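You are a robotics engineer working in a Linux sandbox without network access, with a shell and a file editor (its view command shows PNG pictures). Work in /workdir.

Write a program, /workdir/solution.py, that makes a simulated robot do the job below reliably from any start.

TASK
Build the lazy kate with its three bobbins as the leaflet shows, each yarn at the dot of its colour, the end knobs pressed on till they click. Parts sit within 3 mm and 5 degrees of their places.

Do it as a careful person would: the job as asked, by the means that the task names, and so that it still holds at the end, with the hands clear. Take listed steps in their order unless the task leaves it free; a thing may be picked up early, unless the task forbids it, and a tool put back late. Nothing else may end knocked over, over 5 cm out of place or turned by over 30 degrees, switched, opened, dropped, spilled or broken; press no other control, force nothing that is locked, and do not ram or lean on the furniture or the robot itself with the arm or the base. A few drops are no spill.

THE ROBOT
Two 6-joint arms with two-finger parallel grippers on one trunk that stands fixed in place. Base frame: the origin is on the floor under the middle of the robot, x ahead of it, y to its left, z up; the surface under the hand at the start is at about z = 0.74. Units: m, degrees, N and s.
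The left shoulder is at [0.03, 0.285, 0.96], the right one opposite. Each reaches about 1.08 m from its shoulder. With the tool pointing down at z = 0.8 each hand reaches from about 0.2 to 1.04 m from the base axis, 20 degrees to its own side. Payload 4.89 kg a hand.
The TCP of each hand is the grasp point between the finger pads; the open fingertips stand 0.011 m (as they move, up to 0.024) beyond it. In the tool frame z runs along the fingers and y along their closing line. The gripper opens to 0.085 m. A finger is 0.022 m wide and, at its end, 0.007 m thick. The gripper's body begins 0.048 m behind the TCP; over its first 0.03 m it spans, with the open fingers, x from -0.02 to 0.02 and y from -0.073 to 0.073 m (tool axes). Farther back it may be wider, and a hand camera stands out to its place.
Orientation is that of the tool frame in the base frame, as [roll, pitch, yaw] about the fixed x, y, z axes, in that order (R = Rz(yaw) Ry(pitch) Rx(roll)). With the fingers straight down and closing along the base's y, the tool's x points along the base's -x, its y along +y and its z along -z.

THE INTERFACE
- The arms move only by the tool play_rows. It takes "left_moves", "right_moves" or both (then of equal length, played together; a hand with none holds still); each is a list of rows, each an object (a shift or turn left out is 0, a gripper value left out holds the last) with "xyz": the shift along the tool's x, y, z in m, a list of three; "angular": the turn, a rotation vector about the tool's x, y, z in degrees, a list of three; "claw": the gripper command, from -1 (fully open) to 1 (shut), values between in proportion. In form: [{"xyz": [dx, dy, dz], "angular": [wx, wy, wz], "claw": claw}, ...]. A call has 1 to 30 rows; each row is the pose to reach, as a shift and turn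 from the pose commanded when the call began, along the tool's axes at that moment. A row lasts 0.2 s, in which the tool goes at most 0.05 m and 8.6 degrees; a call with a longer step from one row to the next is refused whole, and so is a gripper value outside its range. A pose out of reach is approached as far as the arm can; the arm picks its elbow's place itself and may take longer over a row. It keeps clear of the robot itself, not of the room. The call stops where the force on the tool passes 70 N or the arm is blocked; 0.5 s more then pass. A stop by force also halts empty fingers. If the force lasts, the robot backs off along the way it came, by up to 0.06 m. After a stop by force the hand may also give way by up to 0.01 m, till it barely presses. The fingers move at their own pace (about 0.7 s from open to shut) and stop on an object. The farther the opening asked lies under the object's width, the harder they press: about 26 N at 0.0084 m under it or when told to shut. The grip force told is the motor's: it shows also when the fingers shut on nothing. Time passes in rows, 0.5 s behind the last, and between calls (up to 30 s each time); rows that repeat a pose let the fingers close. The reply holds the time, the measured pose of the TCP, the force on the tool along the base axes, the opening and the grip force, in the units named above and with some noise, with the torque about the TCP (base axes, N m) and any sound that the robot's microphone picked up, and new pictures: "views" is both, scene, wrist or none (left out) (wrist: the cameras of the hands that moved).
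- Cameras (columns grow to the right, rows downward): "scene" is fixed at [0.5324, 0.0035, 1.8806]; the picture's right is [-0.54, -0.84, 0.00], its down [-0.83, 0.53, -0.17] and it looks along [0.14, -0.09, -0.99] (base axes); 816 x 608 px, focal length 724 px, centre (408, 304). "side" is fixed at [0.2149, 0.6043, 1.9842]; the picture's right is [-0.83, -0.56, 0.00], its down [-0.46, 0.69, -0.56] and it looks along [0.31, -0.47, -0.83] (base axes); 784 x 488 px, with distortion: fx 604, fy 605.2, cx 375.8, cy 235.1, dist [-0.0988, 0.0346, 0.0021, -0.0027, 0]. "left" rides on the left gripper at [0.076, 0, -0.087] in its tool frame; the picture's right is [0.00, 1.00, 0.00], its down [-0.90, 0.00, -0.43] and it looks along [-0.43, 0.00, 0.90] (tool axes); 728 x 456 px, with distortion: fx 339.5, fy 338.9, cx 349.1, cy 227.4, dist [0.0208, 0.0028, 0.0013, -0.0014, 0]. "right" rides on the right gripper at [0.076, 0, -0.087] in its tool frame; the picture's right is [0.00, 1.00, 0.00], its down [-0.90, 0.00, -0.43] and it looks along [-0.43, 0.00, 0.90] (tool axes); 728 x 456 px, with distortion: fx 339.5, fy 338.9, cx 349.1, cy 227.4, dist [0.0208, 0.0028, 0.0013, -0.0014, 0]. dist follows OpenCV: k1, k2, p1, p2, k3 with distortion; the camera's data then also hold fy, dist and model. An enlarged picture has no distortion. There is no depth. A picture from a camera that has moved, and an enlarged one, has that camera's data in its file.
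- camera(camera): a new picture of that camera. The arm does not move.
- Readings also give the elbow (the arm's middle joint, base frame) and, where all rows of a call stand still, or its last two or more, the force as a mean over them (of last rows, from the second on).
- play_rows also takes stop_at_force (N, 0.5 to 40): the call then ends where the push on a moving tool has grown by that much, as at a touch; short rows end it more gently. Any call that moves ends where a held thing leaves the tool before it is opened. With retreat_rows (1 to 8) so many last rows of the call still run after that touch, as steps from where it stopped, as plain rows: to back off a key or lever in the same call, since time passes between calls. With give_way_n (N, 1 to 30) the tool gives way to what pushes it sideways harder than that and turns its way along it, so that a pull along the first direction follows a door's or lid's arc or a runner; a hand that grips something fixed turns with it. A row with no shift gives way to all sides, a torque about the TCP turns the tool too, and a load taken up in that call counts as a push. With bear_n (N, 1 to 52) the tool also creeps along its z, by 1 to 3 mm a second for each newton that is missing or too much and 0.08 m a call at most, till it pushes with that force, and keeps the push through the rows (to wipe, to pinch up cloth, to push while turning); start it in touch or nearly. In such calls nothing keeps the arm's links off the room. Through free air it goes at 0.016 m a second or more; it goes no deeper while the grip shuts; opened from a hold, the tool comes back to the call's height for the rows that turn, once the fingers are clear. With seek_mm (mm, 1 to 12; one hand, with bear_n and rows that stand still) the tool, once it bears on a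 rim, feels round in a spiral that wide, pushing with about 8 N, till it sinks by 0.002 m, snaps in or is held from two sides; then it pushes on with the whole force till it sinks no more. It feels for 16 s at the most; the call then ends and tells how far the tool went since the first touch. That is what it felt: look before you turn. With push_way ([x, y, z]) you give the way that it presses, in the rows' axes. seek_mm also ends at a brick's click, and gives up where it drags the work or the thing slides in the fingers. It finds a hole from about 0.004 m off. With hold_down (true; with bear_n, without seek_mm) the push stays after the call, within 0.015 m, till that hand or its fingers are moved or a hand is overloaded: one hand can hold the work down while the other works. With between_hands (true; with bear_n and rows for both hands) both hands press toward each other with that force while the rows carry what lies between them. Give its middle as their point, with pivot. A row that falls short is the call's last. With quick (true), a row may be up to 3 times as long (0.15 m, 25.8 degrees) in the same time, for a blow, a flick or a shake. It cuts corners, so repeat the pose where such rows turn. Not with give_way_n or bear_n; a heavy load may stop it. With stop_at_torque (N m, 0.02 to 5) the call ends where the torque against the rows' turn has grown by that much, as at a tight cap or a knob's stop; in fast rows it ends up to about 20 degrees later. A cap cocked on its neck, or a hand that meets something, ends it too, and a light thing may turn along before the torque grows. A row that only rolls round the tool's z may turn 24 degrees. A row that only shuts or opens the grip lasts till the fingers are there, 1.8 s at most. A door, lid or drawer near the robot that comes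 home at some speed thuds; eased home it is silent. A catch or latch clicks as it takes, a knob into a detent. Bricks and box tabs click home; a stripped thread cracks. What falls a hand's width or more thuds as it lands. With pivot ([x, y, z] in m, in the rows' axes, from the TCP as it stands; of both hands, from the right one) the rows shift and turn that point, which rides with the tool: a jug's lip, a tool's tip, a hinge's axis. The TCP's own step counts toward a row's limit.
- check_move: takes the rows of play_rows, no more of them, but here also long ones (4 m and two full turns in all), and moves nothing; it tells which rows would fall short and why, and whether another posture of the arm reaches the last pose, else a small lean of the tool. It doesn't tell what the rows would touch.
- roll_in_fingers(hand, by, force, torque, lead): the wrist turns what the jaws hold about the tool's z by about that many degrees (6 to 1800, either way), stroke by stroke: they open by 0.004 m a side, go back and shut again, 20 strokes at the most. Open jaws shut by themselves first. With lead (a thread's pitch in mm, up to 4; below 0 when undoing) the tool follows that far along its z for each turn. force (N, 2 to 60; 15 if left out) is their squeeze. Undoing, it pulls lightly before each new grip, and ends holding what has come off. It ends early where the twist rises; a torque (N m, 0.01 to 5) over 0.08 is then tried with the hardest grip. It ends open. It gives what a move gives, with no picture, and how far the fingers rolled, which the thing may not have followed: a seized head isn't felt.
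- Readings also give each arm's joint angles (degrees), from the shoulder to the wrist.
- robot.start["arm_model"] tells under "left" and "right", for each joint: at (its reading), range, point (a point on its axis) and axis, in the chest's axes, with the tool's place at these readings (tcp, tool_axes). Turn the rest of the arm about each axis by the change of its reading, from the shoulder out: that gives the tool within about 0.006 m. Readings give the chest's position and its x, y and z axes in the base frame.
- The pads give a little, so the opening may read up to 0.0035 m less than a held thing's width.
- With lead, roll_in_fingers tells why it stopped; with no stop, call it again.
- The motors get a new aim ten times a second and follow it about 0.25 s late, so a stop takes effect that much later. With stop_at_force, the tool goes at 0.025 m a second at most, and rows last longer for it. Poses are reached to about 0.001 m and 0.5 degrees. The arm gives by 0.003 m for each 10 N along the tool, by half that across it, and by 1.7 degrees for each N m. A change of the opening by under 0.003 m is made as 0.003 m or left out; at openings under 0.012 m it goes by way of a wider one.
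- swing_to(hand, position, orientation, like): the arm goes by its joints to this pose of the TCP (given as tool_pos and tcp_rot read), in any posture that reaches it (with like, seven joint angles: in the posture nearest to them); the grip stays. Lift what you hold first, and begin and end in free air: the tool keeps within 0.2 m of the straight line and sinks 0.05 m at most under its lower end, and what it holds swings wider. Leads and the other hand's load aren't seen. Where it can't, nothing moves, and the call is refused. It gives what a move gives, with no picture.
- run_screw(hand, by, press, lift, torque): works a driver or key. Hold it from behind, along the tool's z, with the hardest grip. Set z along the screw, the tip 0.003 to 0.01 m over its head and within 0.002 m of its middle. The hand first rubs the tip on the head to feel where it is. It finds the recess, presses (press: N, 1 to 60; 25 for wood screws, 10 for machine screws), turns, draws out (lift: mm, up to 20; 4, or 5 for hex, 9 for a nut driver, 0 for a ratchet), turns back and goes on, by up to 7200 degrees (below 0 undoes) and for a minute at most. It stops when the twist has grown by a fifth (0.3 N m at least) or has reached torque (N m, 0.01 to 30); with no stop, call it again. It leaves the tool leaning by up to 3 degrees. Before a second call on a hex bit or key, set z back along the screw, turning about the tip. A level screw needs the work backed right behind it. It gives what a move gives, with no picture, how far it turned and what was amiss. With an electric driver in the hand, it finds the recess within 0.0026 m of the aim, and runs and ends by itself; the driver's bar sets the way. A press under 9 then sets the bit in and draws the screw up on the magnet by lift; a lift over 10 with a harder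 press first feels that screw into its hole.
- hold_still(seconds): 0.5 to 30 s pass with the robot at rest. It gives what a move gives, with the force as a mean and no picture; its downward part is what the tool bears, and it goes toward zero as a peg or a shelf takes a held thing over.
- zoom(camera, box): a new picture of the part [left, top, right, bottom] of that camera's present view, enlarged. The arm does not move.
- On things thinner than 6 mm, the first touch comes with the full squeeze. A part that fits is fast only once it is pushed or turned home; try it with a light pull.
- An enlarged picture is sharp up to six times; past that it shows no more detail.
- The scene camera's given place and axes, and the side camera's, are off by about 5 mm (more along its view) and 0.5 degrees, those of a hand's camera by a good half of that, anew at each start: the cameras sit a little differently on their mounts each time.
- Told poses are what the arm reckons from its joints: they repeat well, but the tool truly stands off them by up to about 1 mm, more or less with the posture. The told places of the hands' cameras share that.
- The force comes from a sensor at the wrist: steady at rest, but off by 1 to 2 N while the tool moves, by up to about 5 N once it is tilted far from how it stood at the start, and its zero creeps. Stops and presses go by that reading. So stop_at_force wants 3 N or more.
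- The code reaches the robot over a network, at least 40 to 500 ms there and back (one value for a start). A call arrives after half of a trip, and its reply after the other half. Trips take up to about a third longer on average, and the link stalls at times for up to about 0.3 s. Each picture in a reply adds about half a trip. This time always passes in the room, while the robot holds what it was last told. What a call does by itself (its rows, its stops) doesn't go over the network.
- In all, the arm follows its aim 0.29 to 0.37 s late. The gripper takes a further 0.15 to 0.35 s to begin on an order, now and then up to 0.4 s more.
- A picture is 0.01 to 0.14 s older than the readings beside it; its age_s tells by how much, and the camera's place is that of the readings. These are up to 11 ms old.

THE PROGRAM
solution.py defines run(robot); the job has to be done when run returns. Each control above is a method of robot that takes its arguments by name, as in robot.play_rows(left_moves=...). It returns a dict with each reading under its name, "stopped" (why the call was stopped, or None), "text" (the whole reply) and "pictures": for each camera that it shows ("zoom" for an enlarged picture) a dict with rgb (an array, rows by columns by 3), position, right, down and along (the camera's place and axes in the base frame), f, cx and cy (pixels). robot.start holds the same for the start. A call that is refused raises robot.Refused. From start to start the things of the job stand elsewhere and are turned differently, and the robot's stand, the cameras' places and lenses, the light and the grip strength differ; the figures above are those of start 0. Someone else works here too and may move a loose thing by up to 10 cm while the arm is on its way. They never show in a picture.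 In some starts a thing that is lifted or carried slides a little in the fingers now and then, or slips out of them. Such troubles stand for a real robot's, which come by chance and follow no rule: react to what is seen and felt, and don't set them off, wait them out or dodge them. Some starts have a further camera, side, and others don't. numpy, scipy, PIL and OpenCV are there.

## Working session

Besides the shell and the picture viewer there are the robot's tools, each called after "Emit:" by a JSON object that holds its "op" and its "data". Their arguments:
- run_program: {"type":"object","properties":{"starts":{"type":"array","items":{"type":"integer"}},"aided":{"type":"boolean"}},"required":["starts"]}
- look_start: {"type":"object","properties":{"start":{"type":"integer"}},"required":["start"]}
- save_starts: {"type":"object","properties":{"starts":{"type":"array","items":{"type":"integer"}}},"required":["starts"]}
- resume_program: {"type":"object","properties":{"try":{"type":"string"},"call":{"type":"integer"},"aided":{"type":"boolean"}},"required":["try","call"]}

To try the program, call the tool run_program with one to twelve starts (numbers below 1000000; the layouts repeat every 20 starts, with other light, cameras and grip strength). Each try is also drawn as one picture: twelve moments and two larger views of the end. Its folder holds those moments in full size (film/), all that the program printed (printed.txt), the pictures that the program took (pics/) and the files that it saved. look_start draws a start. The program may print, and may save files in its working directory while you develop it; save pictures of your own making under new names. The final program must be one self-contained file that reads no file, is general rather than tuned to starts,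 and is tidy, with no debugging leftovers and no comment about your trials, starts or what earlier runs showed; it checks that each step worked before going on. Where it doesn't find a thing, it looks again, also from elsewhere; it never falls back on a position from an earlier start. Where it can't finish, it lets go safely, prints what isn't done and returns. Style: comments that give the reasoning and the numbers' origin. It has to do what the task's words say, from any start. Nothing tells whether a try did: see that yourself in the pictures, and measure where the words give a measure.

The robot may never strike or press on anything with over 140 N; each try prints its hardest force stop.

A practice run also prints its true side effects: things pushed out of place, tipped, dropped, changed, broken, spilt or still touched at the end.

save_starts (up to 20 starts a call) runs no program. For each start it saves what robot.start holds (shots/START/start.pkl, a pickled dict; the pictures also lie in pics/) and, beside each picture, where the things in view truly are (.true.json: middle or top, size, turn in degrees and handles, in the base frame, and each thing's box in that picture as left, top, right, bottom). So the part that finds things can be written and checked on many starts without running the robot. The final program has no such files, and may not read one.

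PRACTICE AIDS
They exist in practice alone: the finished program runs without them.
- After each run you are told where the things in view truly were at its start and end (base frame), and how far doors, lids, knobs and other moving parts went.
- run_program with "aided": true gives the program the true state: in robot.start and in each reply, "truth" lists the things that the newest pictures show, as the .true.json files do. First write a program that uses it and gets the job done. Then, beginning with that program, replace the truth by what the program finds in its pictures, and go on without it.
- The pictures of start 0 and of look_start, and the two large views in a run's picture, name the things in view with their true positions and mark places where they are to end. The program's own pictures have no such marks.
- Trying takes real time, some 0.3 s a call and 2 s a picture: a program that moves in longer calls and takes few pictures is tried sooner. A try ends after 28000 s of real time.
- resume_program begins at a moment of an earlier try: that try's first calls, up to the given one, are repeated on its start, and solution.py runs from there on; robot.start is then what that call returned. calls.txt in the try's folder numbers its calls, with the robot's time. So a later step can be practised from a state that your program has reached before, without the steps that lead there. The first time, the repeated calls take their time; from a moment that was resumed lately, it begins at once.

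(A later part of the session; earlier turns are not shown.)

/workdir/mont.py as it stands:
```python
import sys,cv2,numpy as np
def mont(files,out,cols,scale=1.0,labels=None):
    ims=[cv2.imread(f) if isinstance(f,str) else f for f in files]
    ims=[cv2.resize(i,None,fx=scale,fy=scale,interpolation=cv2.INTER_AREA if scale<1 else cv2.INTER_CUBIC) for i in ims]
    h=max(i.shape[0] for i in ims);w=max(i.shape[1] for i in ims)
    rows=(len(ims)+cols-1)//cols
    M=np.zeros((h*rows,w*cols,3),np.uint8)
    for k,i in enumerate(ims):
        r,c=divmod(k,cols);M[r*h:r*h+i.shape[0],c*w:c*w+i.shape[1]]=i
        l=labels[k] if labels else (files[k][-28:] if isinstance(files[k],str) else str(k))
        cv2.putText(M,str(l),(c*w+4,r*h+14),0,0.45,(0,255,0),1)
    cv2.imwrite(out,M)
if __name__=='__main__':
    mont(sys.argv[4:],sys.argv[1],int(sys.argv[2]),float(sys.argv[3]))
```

Emit:
{"op": "run_program", "data": {"starts": [1,2,3,4,6,7,8,9,11,13,17,19], "aided": true}}

```text
start 1: the program ran to its end; ended at 60 s after 26 calls; force stops 0; side effects: none; picture: runs/004_start1/film.png
truly, at the start (base frame, m): lazy kate base middle [0.636, 0.096, 0.756], turned -157.0 degrees; steel rod middle [0.588, 0.288, 0.822], turned -74.0 degrees; brake washer middle [0.589, 0.341, 0.772], turned -74.0 degrees; grooved whorl middle [0.573, -0.178, 0.759], turned -90.0 degrees; wound core middle [0.742, -0.245, 0.787], turned 14.0 degrees; bobbin flange middle [0.656, -0.148, 0.757], turned -81.0 degrees; steel rod middle [0.641, 0.302, 0.822], turned -74.0 degrees; brake washer middle [0.656, 0.36, 0.772], turned -74.0 degrees; grooved whorl middle [0.573, -0.265, 0.759], turned -90.0 degrees; wound core middle [0.847, -0.326, 0.761], turned 94.0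 degrees; bobbin flange middle [0.66, -0.265, 0.757], turned -90.0 degrees; steel rod middle [0.694, 0.317, 0.822], turned -74.0 degrees; brake washer middle [0.724, 0.378, 0.772], turned -74.0 degrees; grooved whorl middle [0.551, -0.341, 0.759], turned -19.0 degrees; wound core middle [0.747, -0.178, 0.787], turned -90.0 degrees; bobbin flange middle [0.66, -0.352, 0.757], turned -90.0 degrees
truly, at the end (base frame, m): lazy kate base middle [0.636, 0.096, 0.756], turned -157.0 degrees; steel rod middle [0.588, 0.288, 0.822], turned -74.0 degrees; brake washer middle [0.589, 0.341, 0.772], turned -74.0 degrees; grooved whorl middle [0.573, -0.178, 0.759], turned -90.0 degrees; wound core middle [0.742, -0.245, 0.787], turned 14.0 degrees; bobbin flange middle [0.656, -0.148, 0.757], turned -81.0 degrees; steel rod middle [0.641, 0.302, 0.822], turned -74.0 degrees; brake washer middle [0.656, 0.36, 0.772], turned -74.0 degrees; grooved whorl middle [0.573, -0.265, 0.759], turned -90.0 degrees; wound core middle [0.847, -0.326, 0.761], turned 94.0 degrees; bobbin flange middle [0.66, -0.265, 0.757], turned -90.0 degrees; steel rod middle [0.694, 0.317, 0.822], turned -74.0 degrees; brake washer middle [0.724, 0.378, 0.772], turned -74.0 degrees; grooved whorl middle [0.551, -0.341, 0.759], turned -19.0 degrees; wound core middle [0.747, -0.178, 0.787], turned -90.0 degrees; bobbin flange middle [0.66, -0.352, 0.757], turned -90.0 degrees

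start 2: the program ran to its end; ended at 58 s after 26 calls; force stops 0; side effects: none; picture: runs/004_start2/film.png
truly, at the start (base frame, m): lazy kate base middle [0.662, -0.046, 0.756], turned 170.0 degrees; steel rod middle [0.62, 0.207, 0.822], turned -92.0 degrees; brake washer middle [0.636, 0.257, 0.772], turned -92.0 degrees; grooved whorl middle [0.618, -0.282, 0.759], turned -87.0 degrees; wound core middle [0.791, -0.336, 0.787], turned 74.0 degrees; bobbin flange middle [0.723, -0.248, 0.757], turned -75.0 degrees; steel rod middle [0.675, 0.205, 0.822], turned -92.0 degrees; brake washer middle [0.706, 0.255, 0.772], turned -92.0 degrees; grooved whorl middle [0.623, -0.369, 0.759], turned -87.0 degrees; wound core middle [0.827, -0.474, 0.787], turned -133.0 degrees; bobbin flange middle [0.709, -0.365, 0.757], turned -87.0 degrees; steel rod middle [0.73, 0.204, 0.822], turned -92.0 degrees; brake washer middle [0.776, 0.253, 0.772], turned -92.0 degrees; grooved whorl middle [0.594, -0.461, 0.759], turned 125.0 degrees; wound core middle [0.792, -0.274, 0.787], turned -87.0 degrees; bobbin flange middle [0.719, -0.476, 0.757], turned 153.0 degrees
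truly, at the end (base frame, m): lazy kate base middle [0.662, -0.046, 0.756], turned 170.0 degrees; steel rod middle [0.62, 0.207, 0.822], turned -92.0 degrees; brake washer middle [0.636, 0.257, 0.772], turned -92.0 degrees; grooved whorl middle [0.618, -0.282, 0.759], turned -87.0 degrees; wound core middle [0.791, -0.336, 0.787], turned 74.0 degrees; bobbin flange middle [0.723, -0.248, 0.757], turned -75.0 degrees; steel rod middle [0.675, 0.205, 0.822], turned -92.0 degrees; brake washer middle [0.706, 0.255, 0.772], turned -92.0 degrees; grooved whorl middle [0.623, -0.369, 0.759], turned -87.0 degrees; wound core middle [0.827, -0.474, 0.787], turned -133.0 degrees; bobbin flange middle [0.709, -0.365, 0.757], turned -87.0 degrees; steel rod middle [0.73, 0.204, 0.822], turned -92.0 degrees; brake washer middle [0.776, 0.253, 0.772], turned -92.0 degrees; grooved whorl middle [0.594, -0.461, 0.759], turned 125.0 degrees; wound core middle [0.792, -0.274, 0.787], turned -87.0 degrees; bobbin flange middle [0.719, -0.476, 0.757], turned 153.0 degrees

start 3: the program ran to its end; ended at 59 s after 26 calls; force stops 0; side effects: none; picture: runs/004_start3/film.png
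truly, at the start (base frame, m): lazy kate base middle [0.645, 0.006, 0.756], turned -143.0 degrees; steel rod middle [0.563, 0.208, 0.822], turned -89.0 degrees; brake washer middle [0.577, 0.26, 0.772], turned -89.0 degrees; grooved whorl middle [0.577, -0.198, 0.759], turned -138.0 degrees; wound core middle [0.74, -0.302, 0.787], turned -147.0 degrees; bobbin flange middle [0.66, -0.228, 0.757], turned -90.0 degrees; steel rod middle [0.618, 0.209, 0.822], turned -89.0 degrees; brake washer middle [0.647, 0.261, 0.772], turned -89.0 degrees; grooved whorl middle [0.573, -0.315, 0.759], turned -90.0 degrees; wound core middle [0.842, -0.367, 0.775], turned 3.0 degrees; bobbin flange middle [0.66, -0.315, 0.757], turned -90.0 degrees; steel rod middle [0.673, 0.21, 0.822], turned -89.0 degrees; brake washer middle [0.717, 0.262, 0.772], turned -89.0 degrees; grooved whorl middle [0.551, -0.431, 0.759], turned -33.0 degrees; wound core middle [0.748, -0.198, 0.787], turned 52.0 degrees; bobbin flange middle [0.66, -0.402, 0.757], turned -90.0 degrees
truly, at the end (base frame, m): lazy kate base middle [0.645, 0.006, 0.756], turned -143.0 degrees; steel rod middle [0.563, 0.208, 0.822], turned -89.0 degrees; brake washer middle [0.577, 0.26, 0.772], turned -89.0 degrees; grooved whorl middle [0.577, -0.198, 0.759], turned -138.0 degrees; wound core middle [0.74, -0.302, 0.787], turned -147.0 degrees; bobbin flange middle [0.66, -0.228, 0.757], turned -90.0 degrees; steel rod middle [0.618, 0.209, 0.822], turned -89.0 degrees; brake washer middle [0.647, 0.261, 0.772], turned -89.0 degrees; grooved whorl middle [0.573, -0.315, 0.759], turned -90.0 degrees; wound core middle [0.842, -0.367, 0.775], turned 3.0 degrees; bobbin flange middle [0.66, -0.315, 0.757], turned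 -90.0 degrees; steel rod middle [0.673, 0.21, 0.822], turned -89.0 degrees; brake washer middle [0.717, 0.262, 0.772], turned -89.0 degrees; grooved whorl middle [0.551, -0.431, 0.759], turned -33.0 degrees; wound core middle [0.748, -0.198, 0.787], turned 52.0 degrees; bobbin flange middle [0.66, -0.402, 0.757], turned -90.0 degrees

start 4: the program ran to its end; ended at 59 s after 26 calls; force stops 0; side effects: none; picture: runs/004_start4/film.png
truly, at the start (base frame, m): lazy kate base middle [0.645, 0.035, 0.756], turned 25.0 degrees; steel rod middle [0.587, 0.259, 0.822], turned -74.0 degrees; brake washer middle [0.588, 0.312, 0.772], turned -74.0 degrees; grooved whorl middle [0.573, -0.178, 0.759], turned -90.0 degrees; wound core middle [0.747, -0.265, 0.787], turned -90.0 degrees; bobbin flange middle [0.672, -0.164, 0.757], turned 60.0 degrees; steel rod middle [0.64, 0.274, 0.822], turned -74.0 degrees; brake washer middle [0.655, 0.332, 0.772], turned -74.0 degrees; grooved whorl middle [0.573, -0.265, 0.759], turned -90.0 degrees; wound core middle [0.783, -0.389, 0.787], turned 173.0 degrees; bobbin flange middle [0.66, -0.265, 0.757], turned -90.0 degrees; steel rod middle [0.693, 0.289, 0.822], turned -74.0 degrees; brake washer middle [0.722, 0.351, 0.772], turned -74.0 degrees; grooved whorl middle [0.584, -0.361, 0.759], turned 16.0 degrees; wound core middle [0.747, -0.178, 0.787], turned -90.0 degrees; bobbin flange middle [0.673, -0.375, 0.757], turned 12.0 degrees
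truly, at the end (base frame, m): lazy kate base middle [0.645, 0.035, 0.756], turned 25.0 degrees; steel rod middle [0.587, 0.259, 0.822], turned -74.0 degrees; brake washer middle [0.588, 0.312, 0.772], turned -74.0 degrees; grooved whorl middle [0.573, -0.178, 0.759], turned -90.0 degrees; wound core middle [0.747, -0.265, 0.787], turned -90.0 degrees; bobbin flange middle [0.672, -0.164, 0.757], turned 60.0 degrees; steel rod middle [0.64, 0.274, 0.822], turned -74.0 degrees; brake washer middle [0.655, 0.332, 0.772], turned -74.0 degrees; grooved whorl middle [0.573, -0.265, 0.759], turned -90.0 degrees; wound core middle [0.783, -0.389, 0.787], turned 173.0 degrees; bobbin flange middle [0.66, -0.265, 0.757], turned -90.0 degrees; steel rod middle [0.693, 0.289, 0.822], turned -74.0 degrees; brake washer middle [0.722, 0.351, 0.772], turned -74.0 degrees; grooved whorl middle [0.584, -0.361, 0.759], turned 16.0 degrees; wound core middle [0.747, -0.178, 0.787], turned -90.0 degrees; bobbin flange middle [0.673, -0.375, 0.757], turned 12.0 degrees

start 6: the program ran to its end; ended at 54 s after 26 calls; force stops 0; side effects: none; picture: runs/004_start6/film.png
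truly, at the start (base frame, m): lazy kate base middle [0.742, -0.006, 0.756], turned -10.0 degrees; steel rod middle [0.668, 0.227, 0.822], turned -75.0 degrees; brake washer middle [0.669, 0.28, 0.772], turned -75.0 degrees; grooved whorl middle [0.674, -0.202, 0.759], turned -93.0 degrees; wound core middle [0.879, -0.351, 0.787], turned -76.0 degrees; bobbin flange middle [0.761, -0.222, 0.757], turned -93.0 degrees; steel rod middle [0.721, 0.241, 0.822], turned -75.0 degrees; brake washer middle [0.737, 0.298, 0.772], turned -75.0 degrees; grooved whorl middle [0.669, -0.289, 0.759], turned -93.0 degrees; wound core middle [0.94, -0.417, 0.76], turned 91.0 degrees; bobbin flange middle [0.756, -0.293, 0.757], turned -93.0 degrees; steel rod middle [0.774, 0.255, 0.822], turned -75.0 degrees; brake washer middle [0.805, 0.316, 0.772], turned -75.0 degrees; grooved whorl middle [0.632, -0.378, 0.759], turned -24.0 degrees; wound core middle [0.847, -0.211, 0.787], turned -93.0 degrees; bobbin flange middle [0.795, -0.417, 0.757], turned -26.0 degrees
truly, at the end (base frame, m): lazy kate base middle [0.742, -0.006, 0.756], turned -10.0 degrees; steel rod middle [0.668, 0.227, 0.822], turned -75.0 degrees; brake washer middle [0.669, 0.28, 0.772], turned -75.0 degrees; grooved whorl middle [0.674, -0.202, 0.759], turned -93.0 degrees; wound core middle [0.879, -0.351, 0.787], turned -76.0 degrees; bobbin flange middle [0.761, -0.222, 0.757], turned -93.0 degrees; steel rod middle [0.721, 0.241, 0.822], turned -75.0 degrees; brake washer middle [0.737, 0.298, 0.772], turned -75.0 degrees; grooved whorl middle [0.669, -0.289, 0.759], turned -93.0 degrees; wound core middle [0.94, -0.417, 0.76], turned 91.0 degrees; bobbin flange middle [0.756, -0.293, 0.757],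 turned -93.0 degrees; steel rod middle [0.774, 0.255, 0.822], turned -75.0 degrees; brake washer middle [0.805, 0.316, 0.772], turned -75.0 degrees; grooved whorl middle [0.632, -0.378, 0.759], turned -24.0 degrees; wound core middle [0.847, -0.211, 0.787], turned -93.0 degrees; bobbin flange middle [0.795, -0.417, 0.757], turned -26.0 degrees

start 7: the program ran to its end; ended at 54 s after 26 calls; force stops 0; side effects: none; picture: runs/004_start7/film.png
truly, at the start (base frame, m): lazy kate base middle [0.628, -0.019, 0.756], turned 5.0 degrees; steel rod middle [0.525, 0.218, 0.822], turned -97.0 degrees; brake washer middle [0.546, 0.266, 0.772], turned -97.0 degrees; grooved whorl middle [0.578, -0.192, 0.759], turned -16.0 degrees; wound core middle [0.747, -0.315, 0.787], turned -90.0 degrees; bobbin flange middle [0.66, -0.228, 0.757], turned -90.0 degrees; steel rod middle [0.579, 0.211, 0.822], turned -97.0 degrees; brake washer middle [0.615, 0.257, 0.772], turned -97.0 degrees; grooved whorl middle [0.57, -0.281, 0.759], turned -27.0 degrees; wound core middle [0.821, -0.399, 0.775], turned 17.0 degrees; bobbin flange middle [0.672, -0.328, 0.757], turned -134.0 degrees; steel rod middle [0.634, 0.204, 0.822], turned -97.0 degrees; brake washer middle [0.685, 0.248, 0.772], turned -97.0 degrees; grooved whorl middle [0.535, -0.396, 0.759], turned -119.0 degrees; wound core middle [0.728, -0.232, 0.787], turned -5.0 degrees; bobbin flange middle [0.664, -0.434, 0.757], turned 47.0 degrees
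truly, at the end (base frame, m): lazy kate base middle [0.628, -0.019, 0.756], turned 5.0 degrees; steel rod middle [0.525, 0.218, 0.822], turned -97.0 degrees; brake washer middle [0.546, 0.266, 0.772], turned -97.0 degrees; grooved whorl middle [0.578, -0.192, 0.759], turned -16.0 degrees; wound core middle [0.747, -0.315, 0.787], turned -90.0 degrees; bobbin flange middle [0.66, -0.228, 0.757], turned -90.0 degrees; steel rod middle [0.579, 0.211, 0.822], turned -97.0 degrees; brake washer middle [0.615, 0.257, 0.772], turned -97.0 degrees; grooved whorl middle [0.57, -0.281, 0.759], turned -27.0 degrees; wound core middle [0.821, -0.399, 0.775], turned 17.0 degrees; bobbin flange middle [0.672, -0.328, 0.757], turned -134.0 degrees; steel rod middle [0.634, 0.204, 0.822], turned -97.0 degrees; brake washer middle [0.685, 0.248, 0.772], turned -97.0 degrees; grooved whorl middle [0.535, -0.396, 0.759], turned -119.0 degrees; wound core middle [0.728, -0.232, 0.787], turned -5.0 degrees; bobbin flange middle [0.664, -0.434, 0.757], turned 47.0 degrees

start 8: the program ran to its end; ended at 59 s after 26 calls; force stops 0; side effects: none; picture: runs/004_start8/film.png
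truly, at the start (base frame, m): lazy kate base middle [0.74, -0.061, 0.756], turned 106.0 degrees; steel rod middle [0.705, 0.152, 0.822], turned -88.0 degrees; brake washer middle [0.718, 0.203, 0.772], turned -88.0 degrees; grooved whorl middle [0.673, -0.278, 0.759], turned -90.0 degrees; wound core middle [0.847, -0.365, 0.787], turned -90.0 degrees; bobbin flange middle [0.76, -0.278, 0.757], turned -90.0 degrees; steel rod middle [0.76, 0.154, 0.822], turned -88.0 degrees; brake washer middle [0.788, 0.206, 0.772], turned -88.0 degrees; grooved whorl middle [0.673, -0.365, 0.759], turned -90.0 degrees; wound core middle [0.95, -0.447, 0.761], turned -94.0 degrees; bobbin flange middle [0.76, -0.365, 0.757], turned -90.0 degrees; steel rod middle [0.815, 0.156, 0.822], turned -88.0 degrees; brake washer middle [0.858, 0.209, 0.772], turned -88.0 degrees; grooved whorl middle [0.673, -0.452, 0.759], turned -90.0 degrees; wound core middle [0.83, -0.271, 0.787], turned 50.0 degrees; bobbin flange middle [0.776, -0.48, 0.757], turned 63.0 degrees
truly, at the end (base frame, m): lazy kate base middle [0.74, -0.061, 0.756], turned 106.0 degrees; steel rod middle [0.705, 0.152, 0.822], turned -88.0 degrees; brake washer middle [0.718, 0.203, 0.772], turned -88.0 degrees; grooved whorl middle [0.673, -0.278, 0.759], turned -90.0 degrees; wound core middle [0.847, -0.365, 0.787], turned -90.0 degrees; bobbin flange middle [0.76, -0.278, 0.757], turned -90.0 degrees; steel rod middle [0.76, 0.154, 0.822], turned -88.0 degrees; brake washer middle [0.788, 0.206, 0.772], turned -88.0 degrees; grooved whorl middle [0.673, -0.365, 0.759], turned -90.0 degrees; wound core middle [0.95, -0.447, 0.761], turned -94.0 degrees; bobbin flange middle [0.76, -0.365, 0.757], turned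 -90.0 degrees; steel rod middle [0.815, 0.156, 0.822], turned -88.0 degrees; brake washer middle [0.858, 0.209, 0.772], turned -88.0 degrees; grooved whorl middle [0.673, -0.452, 0.759], turned -90.0 degrees; wound core middle [0.83, -0.271, 0.787], turned 50.0 degrees; bobbin flange middle [0.776, -0.48, 0.757], turned 63.0 degrees

start 9: the program ran to its end; ended at 57 s after 26 calls; force stops 0; side effects: none; picture: runs/004_start9/film.png
truly, at the start (base frame, m): lazy kate base middle [0.674, -0.031, 0.756], turned 156.0 degrees; steel rod middle [0.651, 0.197, 0.822], turned -81.0 degrees; brake washer middle [0.658, 0.249, 0.772], turned -81.0 degrees; grooved whorl middle [0.628, -0.277, 0.759], turned -91.0 degrees; wound core middle [0.785, -0.351, 0.787], turned 115.0 degrees; bobbin flange middle [0.715, -0.278, 0.757], turned -91.0 degrees; steel rod middle [0.705, 0.205, 0.822], turned -81.0 degrees; brake washer middle [0.727, 0.26, 0.772], turned -81.0 degrees; grooved whorl middle [0.627, -0.364, 0.759], turned -91.0 degrees; wound core middle [0.831, -0.48, 0.787], turned -35.0 degrees; bobbin flange middle [0.714, -0.365, 0.757], turned -91.0 degrees; steel rod middle [0.76, 0.214, 0.822], turned -81.0 degrees; brake washer middle [0.796, 0.271, 0.772], turned -81.0 degrees; grooved whorl middle [0.585, -0.474, 0.759], turned -178.0 degrees; wound core middle [0.765, -0.178, 0.761], turned 3.0 degrees; bobbin flange middle [0.713, -0.452, 0.757], turned -91.0 degrees
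truly, at the end (base frame, m): lazy kate base middle [0.674, -0.031, 0.756], turned 156.0 degrees; steel rod middle [0.651, 0.197, 0.822], turned -81.0 degrees; brake washer middle [0.658, 0.249, 0.772], turned -81.0 degrees; grooved whorl middle [0.628, -0.277, 0.759], turned -91.0 degrees; wound core middle [0.785, -0.351, 0.787], turned 115.0 degrees; bobbin flange middle [0.715, -0.278, 0.757], turned -91.0 degrees; steel rod middle [0.705, 0.205, 0.822], turned -81.0 degrees; brake washer middle [0.727, 0.26, 0.772], turned -81.0 degrees; grooved whorl middle [0.627, -0.364, 0.759], turned -91.0 degrees; wound core middle [0.831, -0.48, 0.787], turned -35.0 degrees; bobbin flange middle [0.714, -0.365, 0.757], turned -91.0 degrees; steel rod middle [0.76, 0.214, 0.822], turned -81.0 degrees; brake washer middle [0.796, 0.271, 0.772], turned -81.0 degrees; grooved whorl middle [0.585, -0.474, 0.759], turned -178.0 degrees; wound core middle [0.765, -0.178, 0.761], turned 3.0 degrees; bobbin flange middle [0.713, -0.452, 0.757], turned -91.0 degrees

start 11: the program ran to its end; ended at 53 s after 26 calls; force stops 0; side effects: none; picture: runs/004_start11/film.png
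truly, at the start (base frame, m): lazy kate base middle [0.706, -0.095, 0.756], turned -85.0 degrees; steel rod middle [0.647, 0.152, 0.822], turned -93.0 degrees; brake washer middle [0.665, 0.202, 0.772], turned -93.0 degrees; grooved whorl middle [0.623, -0.328, 0.759], turned -90.0 degrees; wound core middle [0.797, -0.415, 0.787], turned -90.0 degrees; bobbin flange middle [0.71, -0.328, 0.757], turned -90.0 degrees; steel rod middle [0.702, 0.149, 0.822], turned -93.0 degrees; brake washer middle [0.735, 0.198, 0.772], turned -93.0 degrees; grooved whorl middle [0.623, -0.415, 0.759], turned -90.0 degrees; wound core middle [0.887, -0.478, 0.775], turned 32.0 degrees; bobbin flange middle [0.71, -0.415, 0.757], turned -90.0 degrees; steel rod middle [0.757, 0.145, 0.822], turned -93.0 degrees; brake washer middle [0.805, 0.193, 0.772], turned -93.0 degrees; grooved whorl middle [0.623, -0.502, 0.759], turned -90.0 degrees; wound core middle [0.785, -0.355, 0.787], turned 79.0 degrees; bobbin flange middle [0.71, -0.502, 0.757], turned -90.0 degrees
truly, at the end (base frame, m): lazy kate base middle [0.706, -0.095, 0.756], turned -85.0 degrees; steel rod middle [0.647, 0.152, 0.822], turned -93.0 degrees; brake washer middle [0.665, 0.202, 0.772], turned -93.0 degrees; grooved whorl middle [0.623, -0.328, 0.759], turned -90.0 degrees; wound core middle [0.797, -0.415, 0.787], turned -90.0 degrees; bobbin flange middle [0.71, -0.328, 0.757], turned -90.0 degrees; steel rod middle [0.702, 0.149, 0.822], turned -93.0 degrees; brake washer middle [0.735, 0.198, 0.772], turned -93.0 degrees; grooved whorl middle [0.623, -0.415, 0.759], turned -90.0 degrees; wound core middle [0.887, -0.478, 0.775], turned 32.0 degrees; bobbin flange middle [0.71, -0.415, 0.757],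 turned -90.0 degrees; steel rod middle [0.757, 0.145, 0.822], turned -93.0 degrees; brake washer middle [0.805, 0.193, 0.772], turned -93.0 degrees; grooved whorl middle [0.623, -0.502, 0.759], turned -90.0 degrees; wound core middle [0.785, -0.355, 0.787], turned 79.0 degrees; bobbin flange middle [0.71, -0.502, 0.757], turned -90.0 degrees

start 13: the program ran to its end; ended at 56 s after 26 calls; force stops 0; side effects: none; picture: runs/004_start13/film.png
truly, at the start (base frame, m): lazy kate base middle [0.625, -0.088, 0.756], turned -175.0 degrees; steel rod middle [0.596, 0.156, 0.822], turned -84.0 degrees; brake washer middle [0.606, 0.208, 0.772], turned -84.0 degrees; grooved whorl middle [0.581, -0.254, 0.759], turned 13.0 degrees; wound core middle [0.747, -0.365, 0.787], turned -90.0 degrees; bobbin flange middle [0.66, -0.278, 0.757], turned -90.0 degrees; steel rod middle [0.651, 0.162, 0.822], turned -84.0 degrees; brake washer middle [0.675, 0.215, 0.772], turned -84.0 degrees; grooved whorl middle [0.573, -0.365, 0.759], turned -90.0 degrees; wound core middle [0.831, -0.472, 0.775], turned 11.0 degrees; bobbin flange middle [0.66, -0.365, 0.757], turned -90.0 degrees; steel rod middle [0.705, 0.167, 0.822], turned -84.0 degrees; brake washer middle [0.745, 0.223, 0.772], turned -84.0 degrees; grooved whorl middle [0.551, -0.461, 0.759], turned -145.0 degrees; wound core middle [0.756, -0.164, 0.761], turned -178.0 degrees; bobbin flange middle [0.66, -0.452, 0.757], turned -90.0 degrees
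truly, at the end (base frame, m): lazy kate base middle [0.625, -0.088, 0.756], turned -175.0 degrees; steel rod middle [0.596, 0.156, 0.822], turned -84.0 degrees; brake washer middle [0.606, 0.208, 0.772], turned -84.0 degrees; grooved whorl middle [0.581, -0.254, 0.759], turned 13.0 degrees; wound core middle [0.747, -0.365, 0.787], turned -90.0 degrees; bobbin flange middle [0.66, -0.278, 0.757], turned -90.0 degrees; steel rod middle [0.651, 0.162, 0.822], turned -84.0 degrees; brake washer middle [0.675, 0.215, 0.772], turned -84.0 degrees; grooved whorl middle [0.573, -0.365, 0.759], turned -90.0 degrees; wound core middle [0.831, -0.472, 0.775], turned 11.0 degrees; bobbin flange middle [0.66, -0.365, 0.757], turned -90.0 degrees; steel rod middle [0.705, 0.167, 0.822], turned -84.0 degrees; brake washer middle [0.745, 0.223, 0.772], turned -84.0 degrees; grooved whorl middle [0.551, -0.461, 0.759], turned -145.0 degrees; wound core middle [0.756, -0.164, 0.761], turned -178.0 degrees; bobbin flange middle [0.66, -0.452, 0.757], turned -90.0 degrees

start 17: the program ran to its end; ended at 58 s after 26 calls; force stops 0; side effects: none; picture: runs/004_start17/film.png
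truly, at the start (base frame, m): lazy kate base middle [0.756, 0.019, 0.756], turned 162.0 degrees; steel rod middle [0.645, 0.284, 0.822], turned -109.0 degrees; brake washer middle [0.675, 0.328, 0.772], turned -109.0 degrees; grooved whorl middle [0.669, -0.136, 0.759], turned -4.0 degrees; wound core middle [0.847, -0.288, 0.787], turned -33.0 degrees; bobbin flange middle [0.76, -0.178, 0.757], turned -90.0 degrees; steel rod middle [0.697, 0.267, 0.822], turned -109.0 degrees; brake washer middle [0.742, 0.306, 0.772], turned -109.0 degrees; grooved whorl middle [0.673, -0.265, 0.759], turned -90.0 degrees; wound core middle [0.946, -0.34, 0.775], turned -139.0 degrees; bobbin flange middle [0.76, -0.265, 0.757], turned -90.0 degrees; steel rod middle [0.749, 0.249, 0.822], turned -109.0 degrees; brake washer middle [0.808, 0.283, 0.772], turned -109.0 degrees; grooved whorl middle [0.661, -0.345, 0.759], turned -117.0 degrees; wound core middle [0.847, -0.178, 0.787], turned -90.0 degrees; bobbin flange middle [0.76, -0.352, 0.757], turned -90.0 degrees
truly, at the end (base frame, m): lazy kate base middle [0.756, 0.019, 0.756], turned 162.0 degrees; steel rod middle [0.645, 0.284, 0.822], turned -109.0 degrees; brake washer middle [0.675, 0.328, 0.772], turned -109.0 degrees; grooved whorl middle [0.669, -0.136, 0.759], turned -4.0 degrees; wound core middle [0.847, -0.288, 0.787], turned -33.0 degrees; bobbin flange middle [0.76, -0.178, 0.757], turned -90.0 degrees; steel rod middle [0.697, 0.267, 0.822], turned -109.0 degrees; brake washer middle [0.742, 0.306, 0.772], turned -109.0 degrees; grooved whorl middle [0.673, -0.265, 0.759], turned -90.0 degrees; wound core middle [0.946, -0.34, 0.775], turned -139.0 degrees; bobbin flange middle [0.76, -0.265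, 0.757], turned -90.0 degrees; steel rod middle [0.749, 0.249, 0.822], turned -109.0 degrees; brake washer middle [0.808, 0.283, 0.772], turned -109.0 degrees; grooved whorl middle [0.661, -0.345, 0.759], turned -117.0 degrees; wound core middle [0.847, -0.178, 0.787], turned -90.0 degrees; bobbin flange middle [0.76, -0.352, 0.757], turned -90.0 degrees

start 19: the program ran to its end; ended at 55 s after 26 calls; force stops 0; side effects: none; picture: runs/004_start19/film.png
truly, at the start (base frame, m): lazy kate base middle [0.657, -0.083, 0.756], turned -39.0 degrees; steel rod middle [0.601, 0.147, 0.822], turned -88.0 degrees; brake washer middle [0.614, 0.199, 0.772], turned -88.0 degrees; grooved whorl middle [0.573, -0.278, 0.759], turned -90.0 degrees; wound core middle [0.747, -0.365, 0.787], turned -90.0 degrees; bobbin flange middle [0.676, -0.285, 0.757], turned -163.0 degrees; steel rod middle [0.656, 0.149, 0.822], turned -88.0 degrees; brake washer middle [0.684, 0.202, 0.772], turned -88.0 degrees; grooved whorl middle [0.573, -0.365, 0.759], turned -90.0 degrees; wound core middle [0.781, -0.484, 0.787], turned 138.0 degrees; bobbin flange middle [0.66, -0.365, 0.757], turned -90.0 degrees; steel rod middle [0.711, 0.152, 0.822], turned -88.0 degrees; brake washer middle [0.754, 0.204, 0.772], turned -88.0 degrees; grooved whorl middle [0.523, -0.466, 0.757], turned 144.0 degrees; wound core middle [0.747, -0.278, 0.787], turned -90.0 degrees; bobbin flange middle [0.66, -0.452, 0.757], turned -90.0 degrees
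truly, at the end (base frame, m): lazy kate base middle [0.657, -0.083, 0.756], turned -39.0 degrees; steel rod middle [0.601, 0.147, 0.822], turned -88.0 degrees; brake washer middle [0.614, 0.199, 0.772], turned -88.0 degrees; grooved whorl middle [0.573, -0.278, 0.759], turned -90.0 degrees; wound core middle [0.747, -0.365, 0.787], turned -90.0 degrees; bobbin flange middle [0.676, -0.285, 0.757], turned -163.0 degrees; steel rod middle [0.656, 0.149, 0.822], turned -88.0 degrees; brake washer middle [0.684, 0.202, 0.772], turned -88.0 degrees; grooved whorl middle [0.573, -0.365, 0.759], turned -90.0 degrees; wound core middle [0.781, -0.484, 0.787], turned 138.0 degrees; bobbin flange middle [0.66, -0.365, 0.757], turned -90.0 degrees; steel rod middle [0.711, 0.152, 0.822], turned -88.0 degrees; brake washer middle [0.754, 0.204, 0.772], turned -88.0 degrees; grooved whorl middle [0.523, -0.466, 0.757], turned 144.0 degrees; wound core middle [0.747, -0.278, 0.787], turned -90.0 degrees; bobbin flange middle [0.66, -0.452, 0.757], turned -90.0 degrees
```

```bash
cd /workdir; ls runs/004_start1/pics/*.png | xargs -n1 basename | tr '\n' ' '; python mont.py v/a.png 4 0.58 runs/004_start*/pics/*_scene.png 2>/dev/null; python mont.py v/a.png 4 0.58 $(ls runs/004_start*/pics/*_scene.png | grep -v 000_); df -h . | tail -1
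```

```text
000_left.png 000_right.png 000_scene.png 000_side.png 004_scene.png 005_zoom.png 006_zoom.png 007_zoom.png 009_left.png 011_left.png 012_left.png 014_left.png 015_left.png 017_left.png 018_zoom.png 019_left.png 023_right.png 025_right.png 026_right.png 028_right.png 029_right.png 031_right.png 032_zoom.png 033_right.png /dev/vda        252G  1.8G   80G   3% /
```

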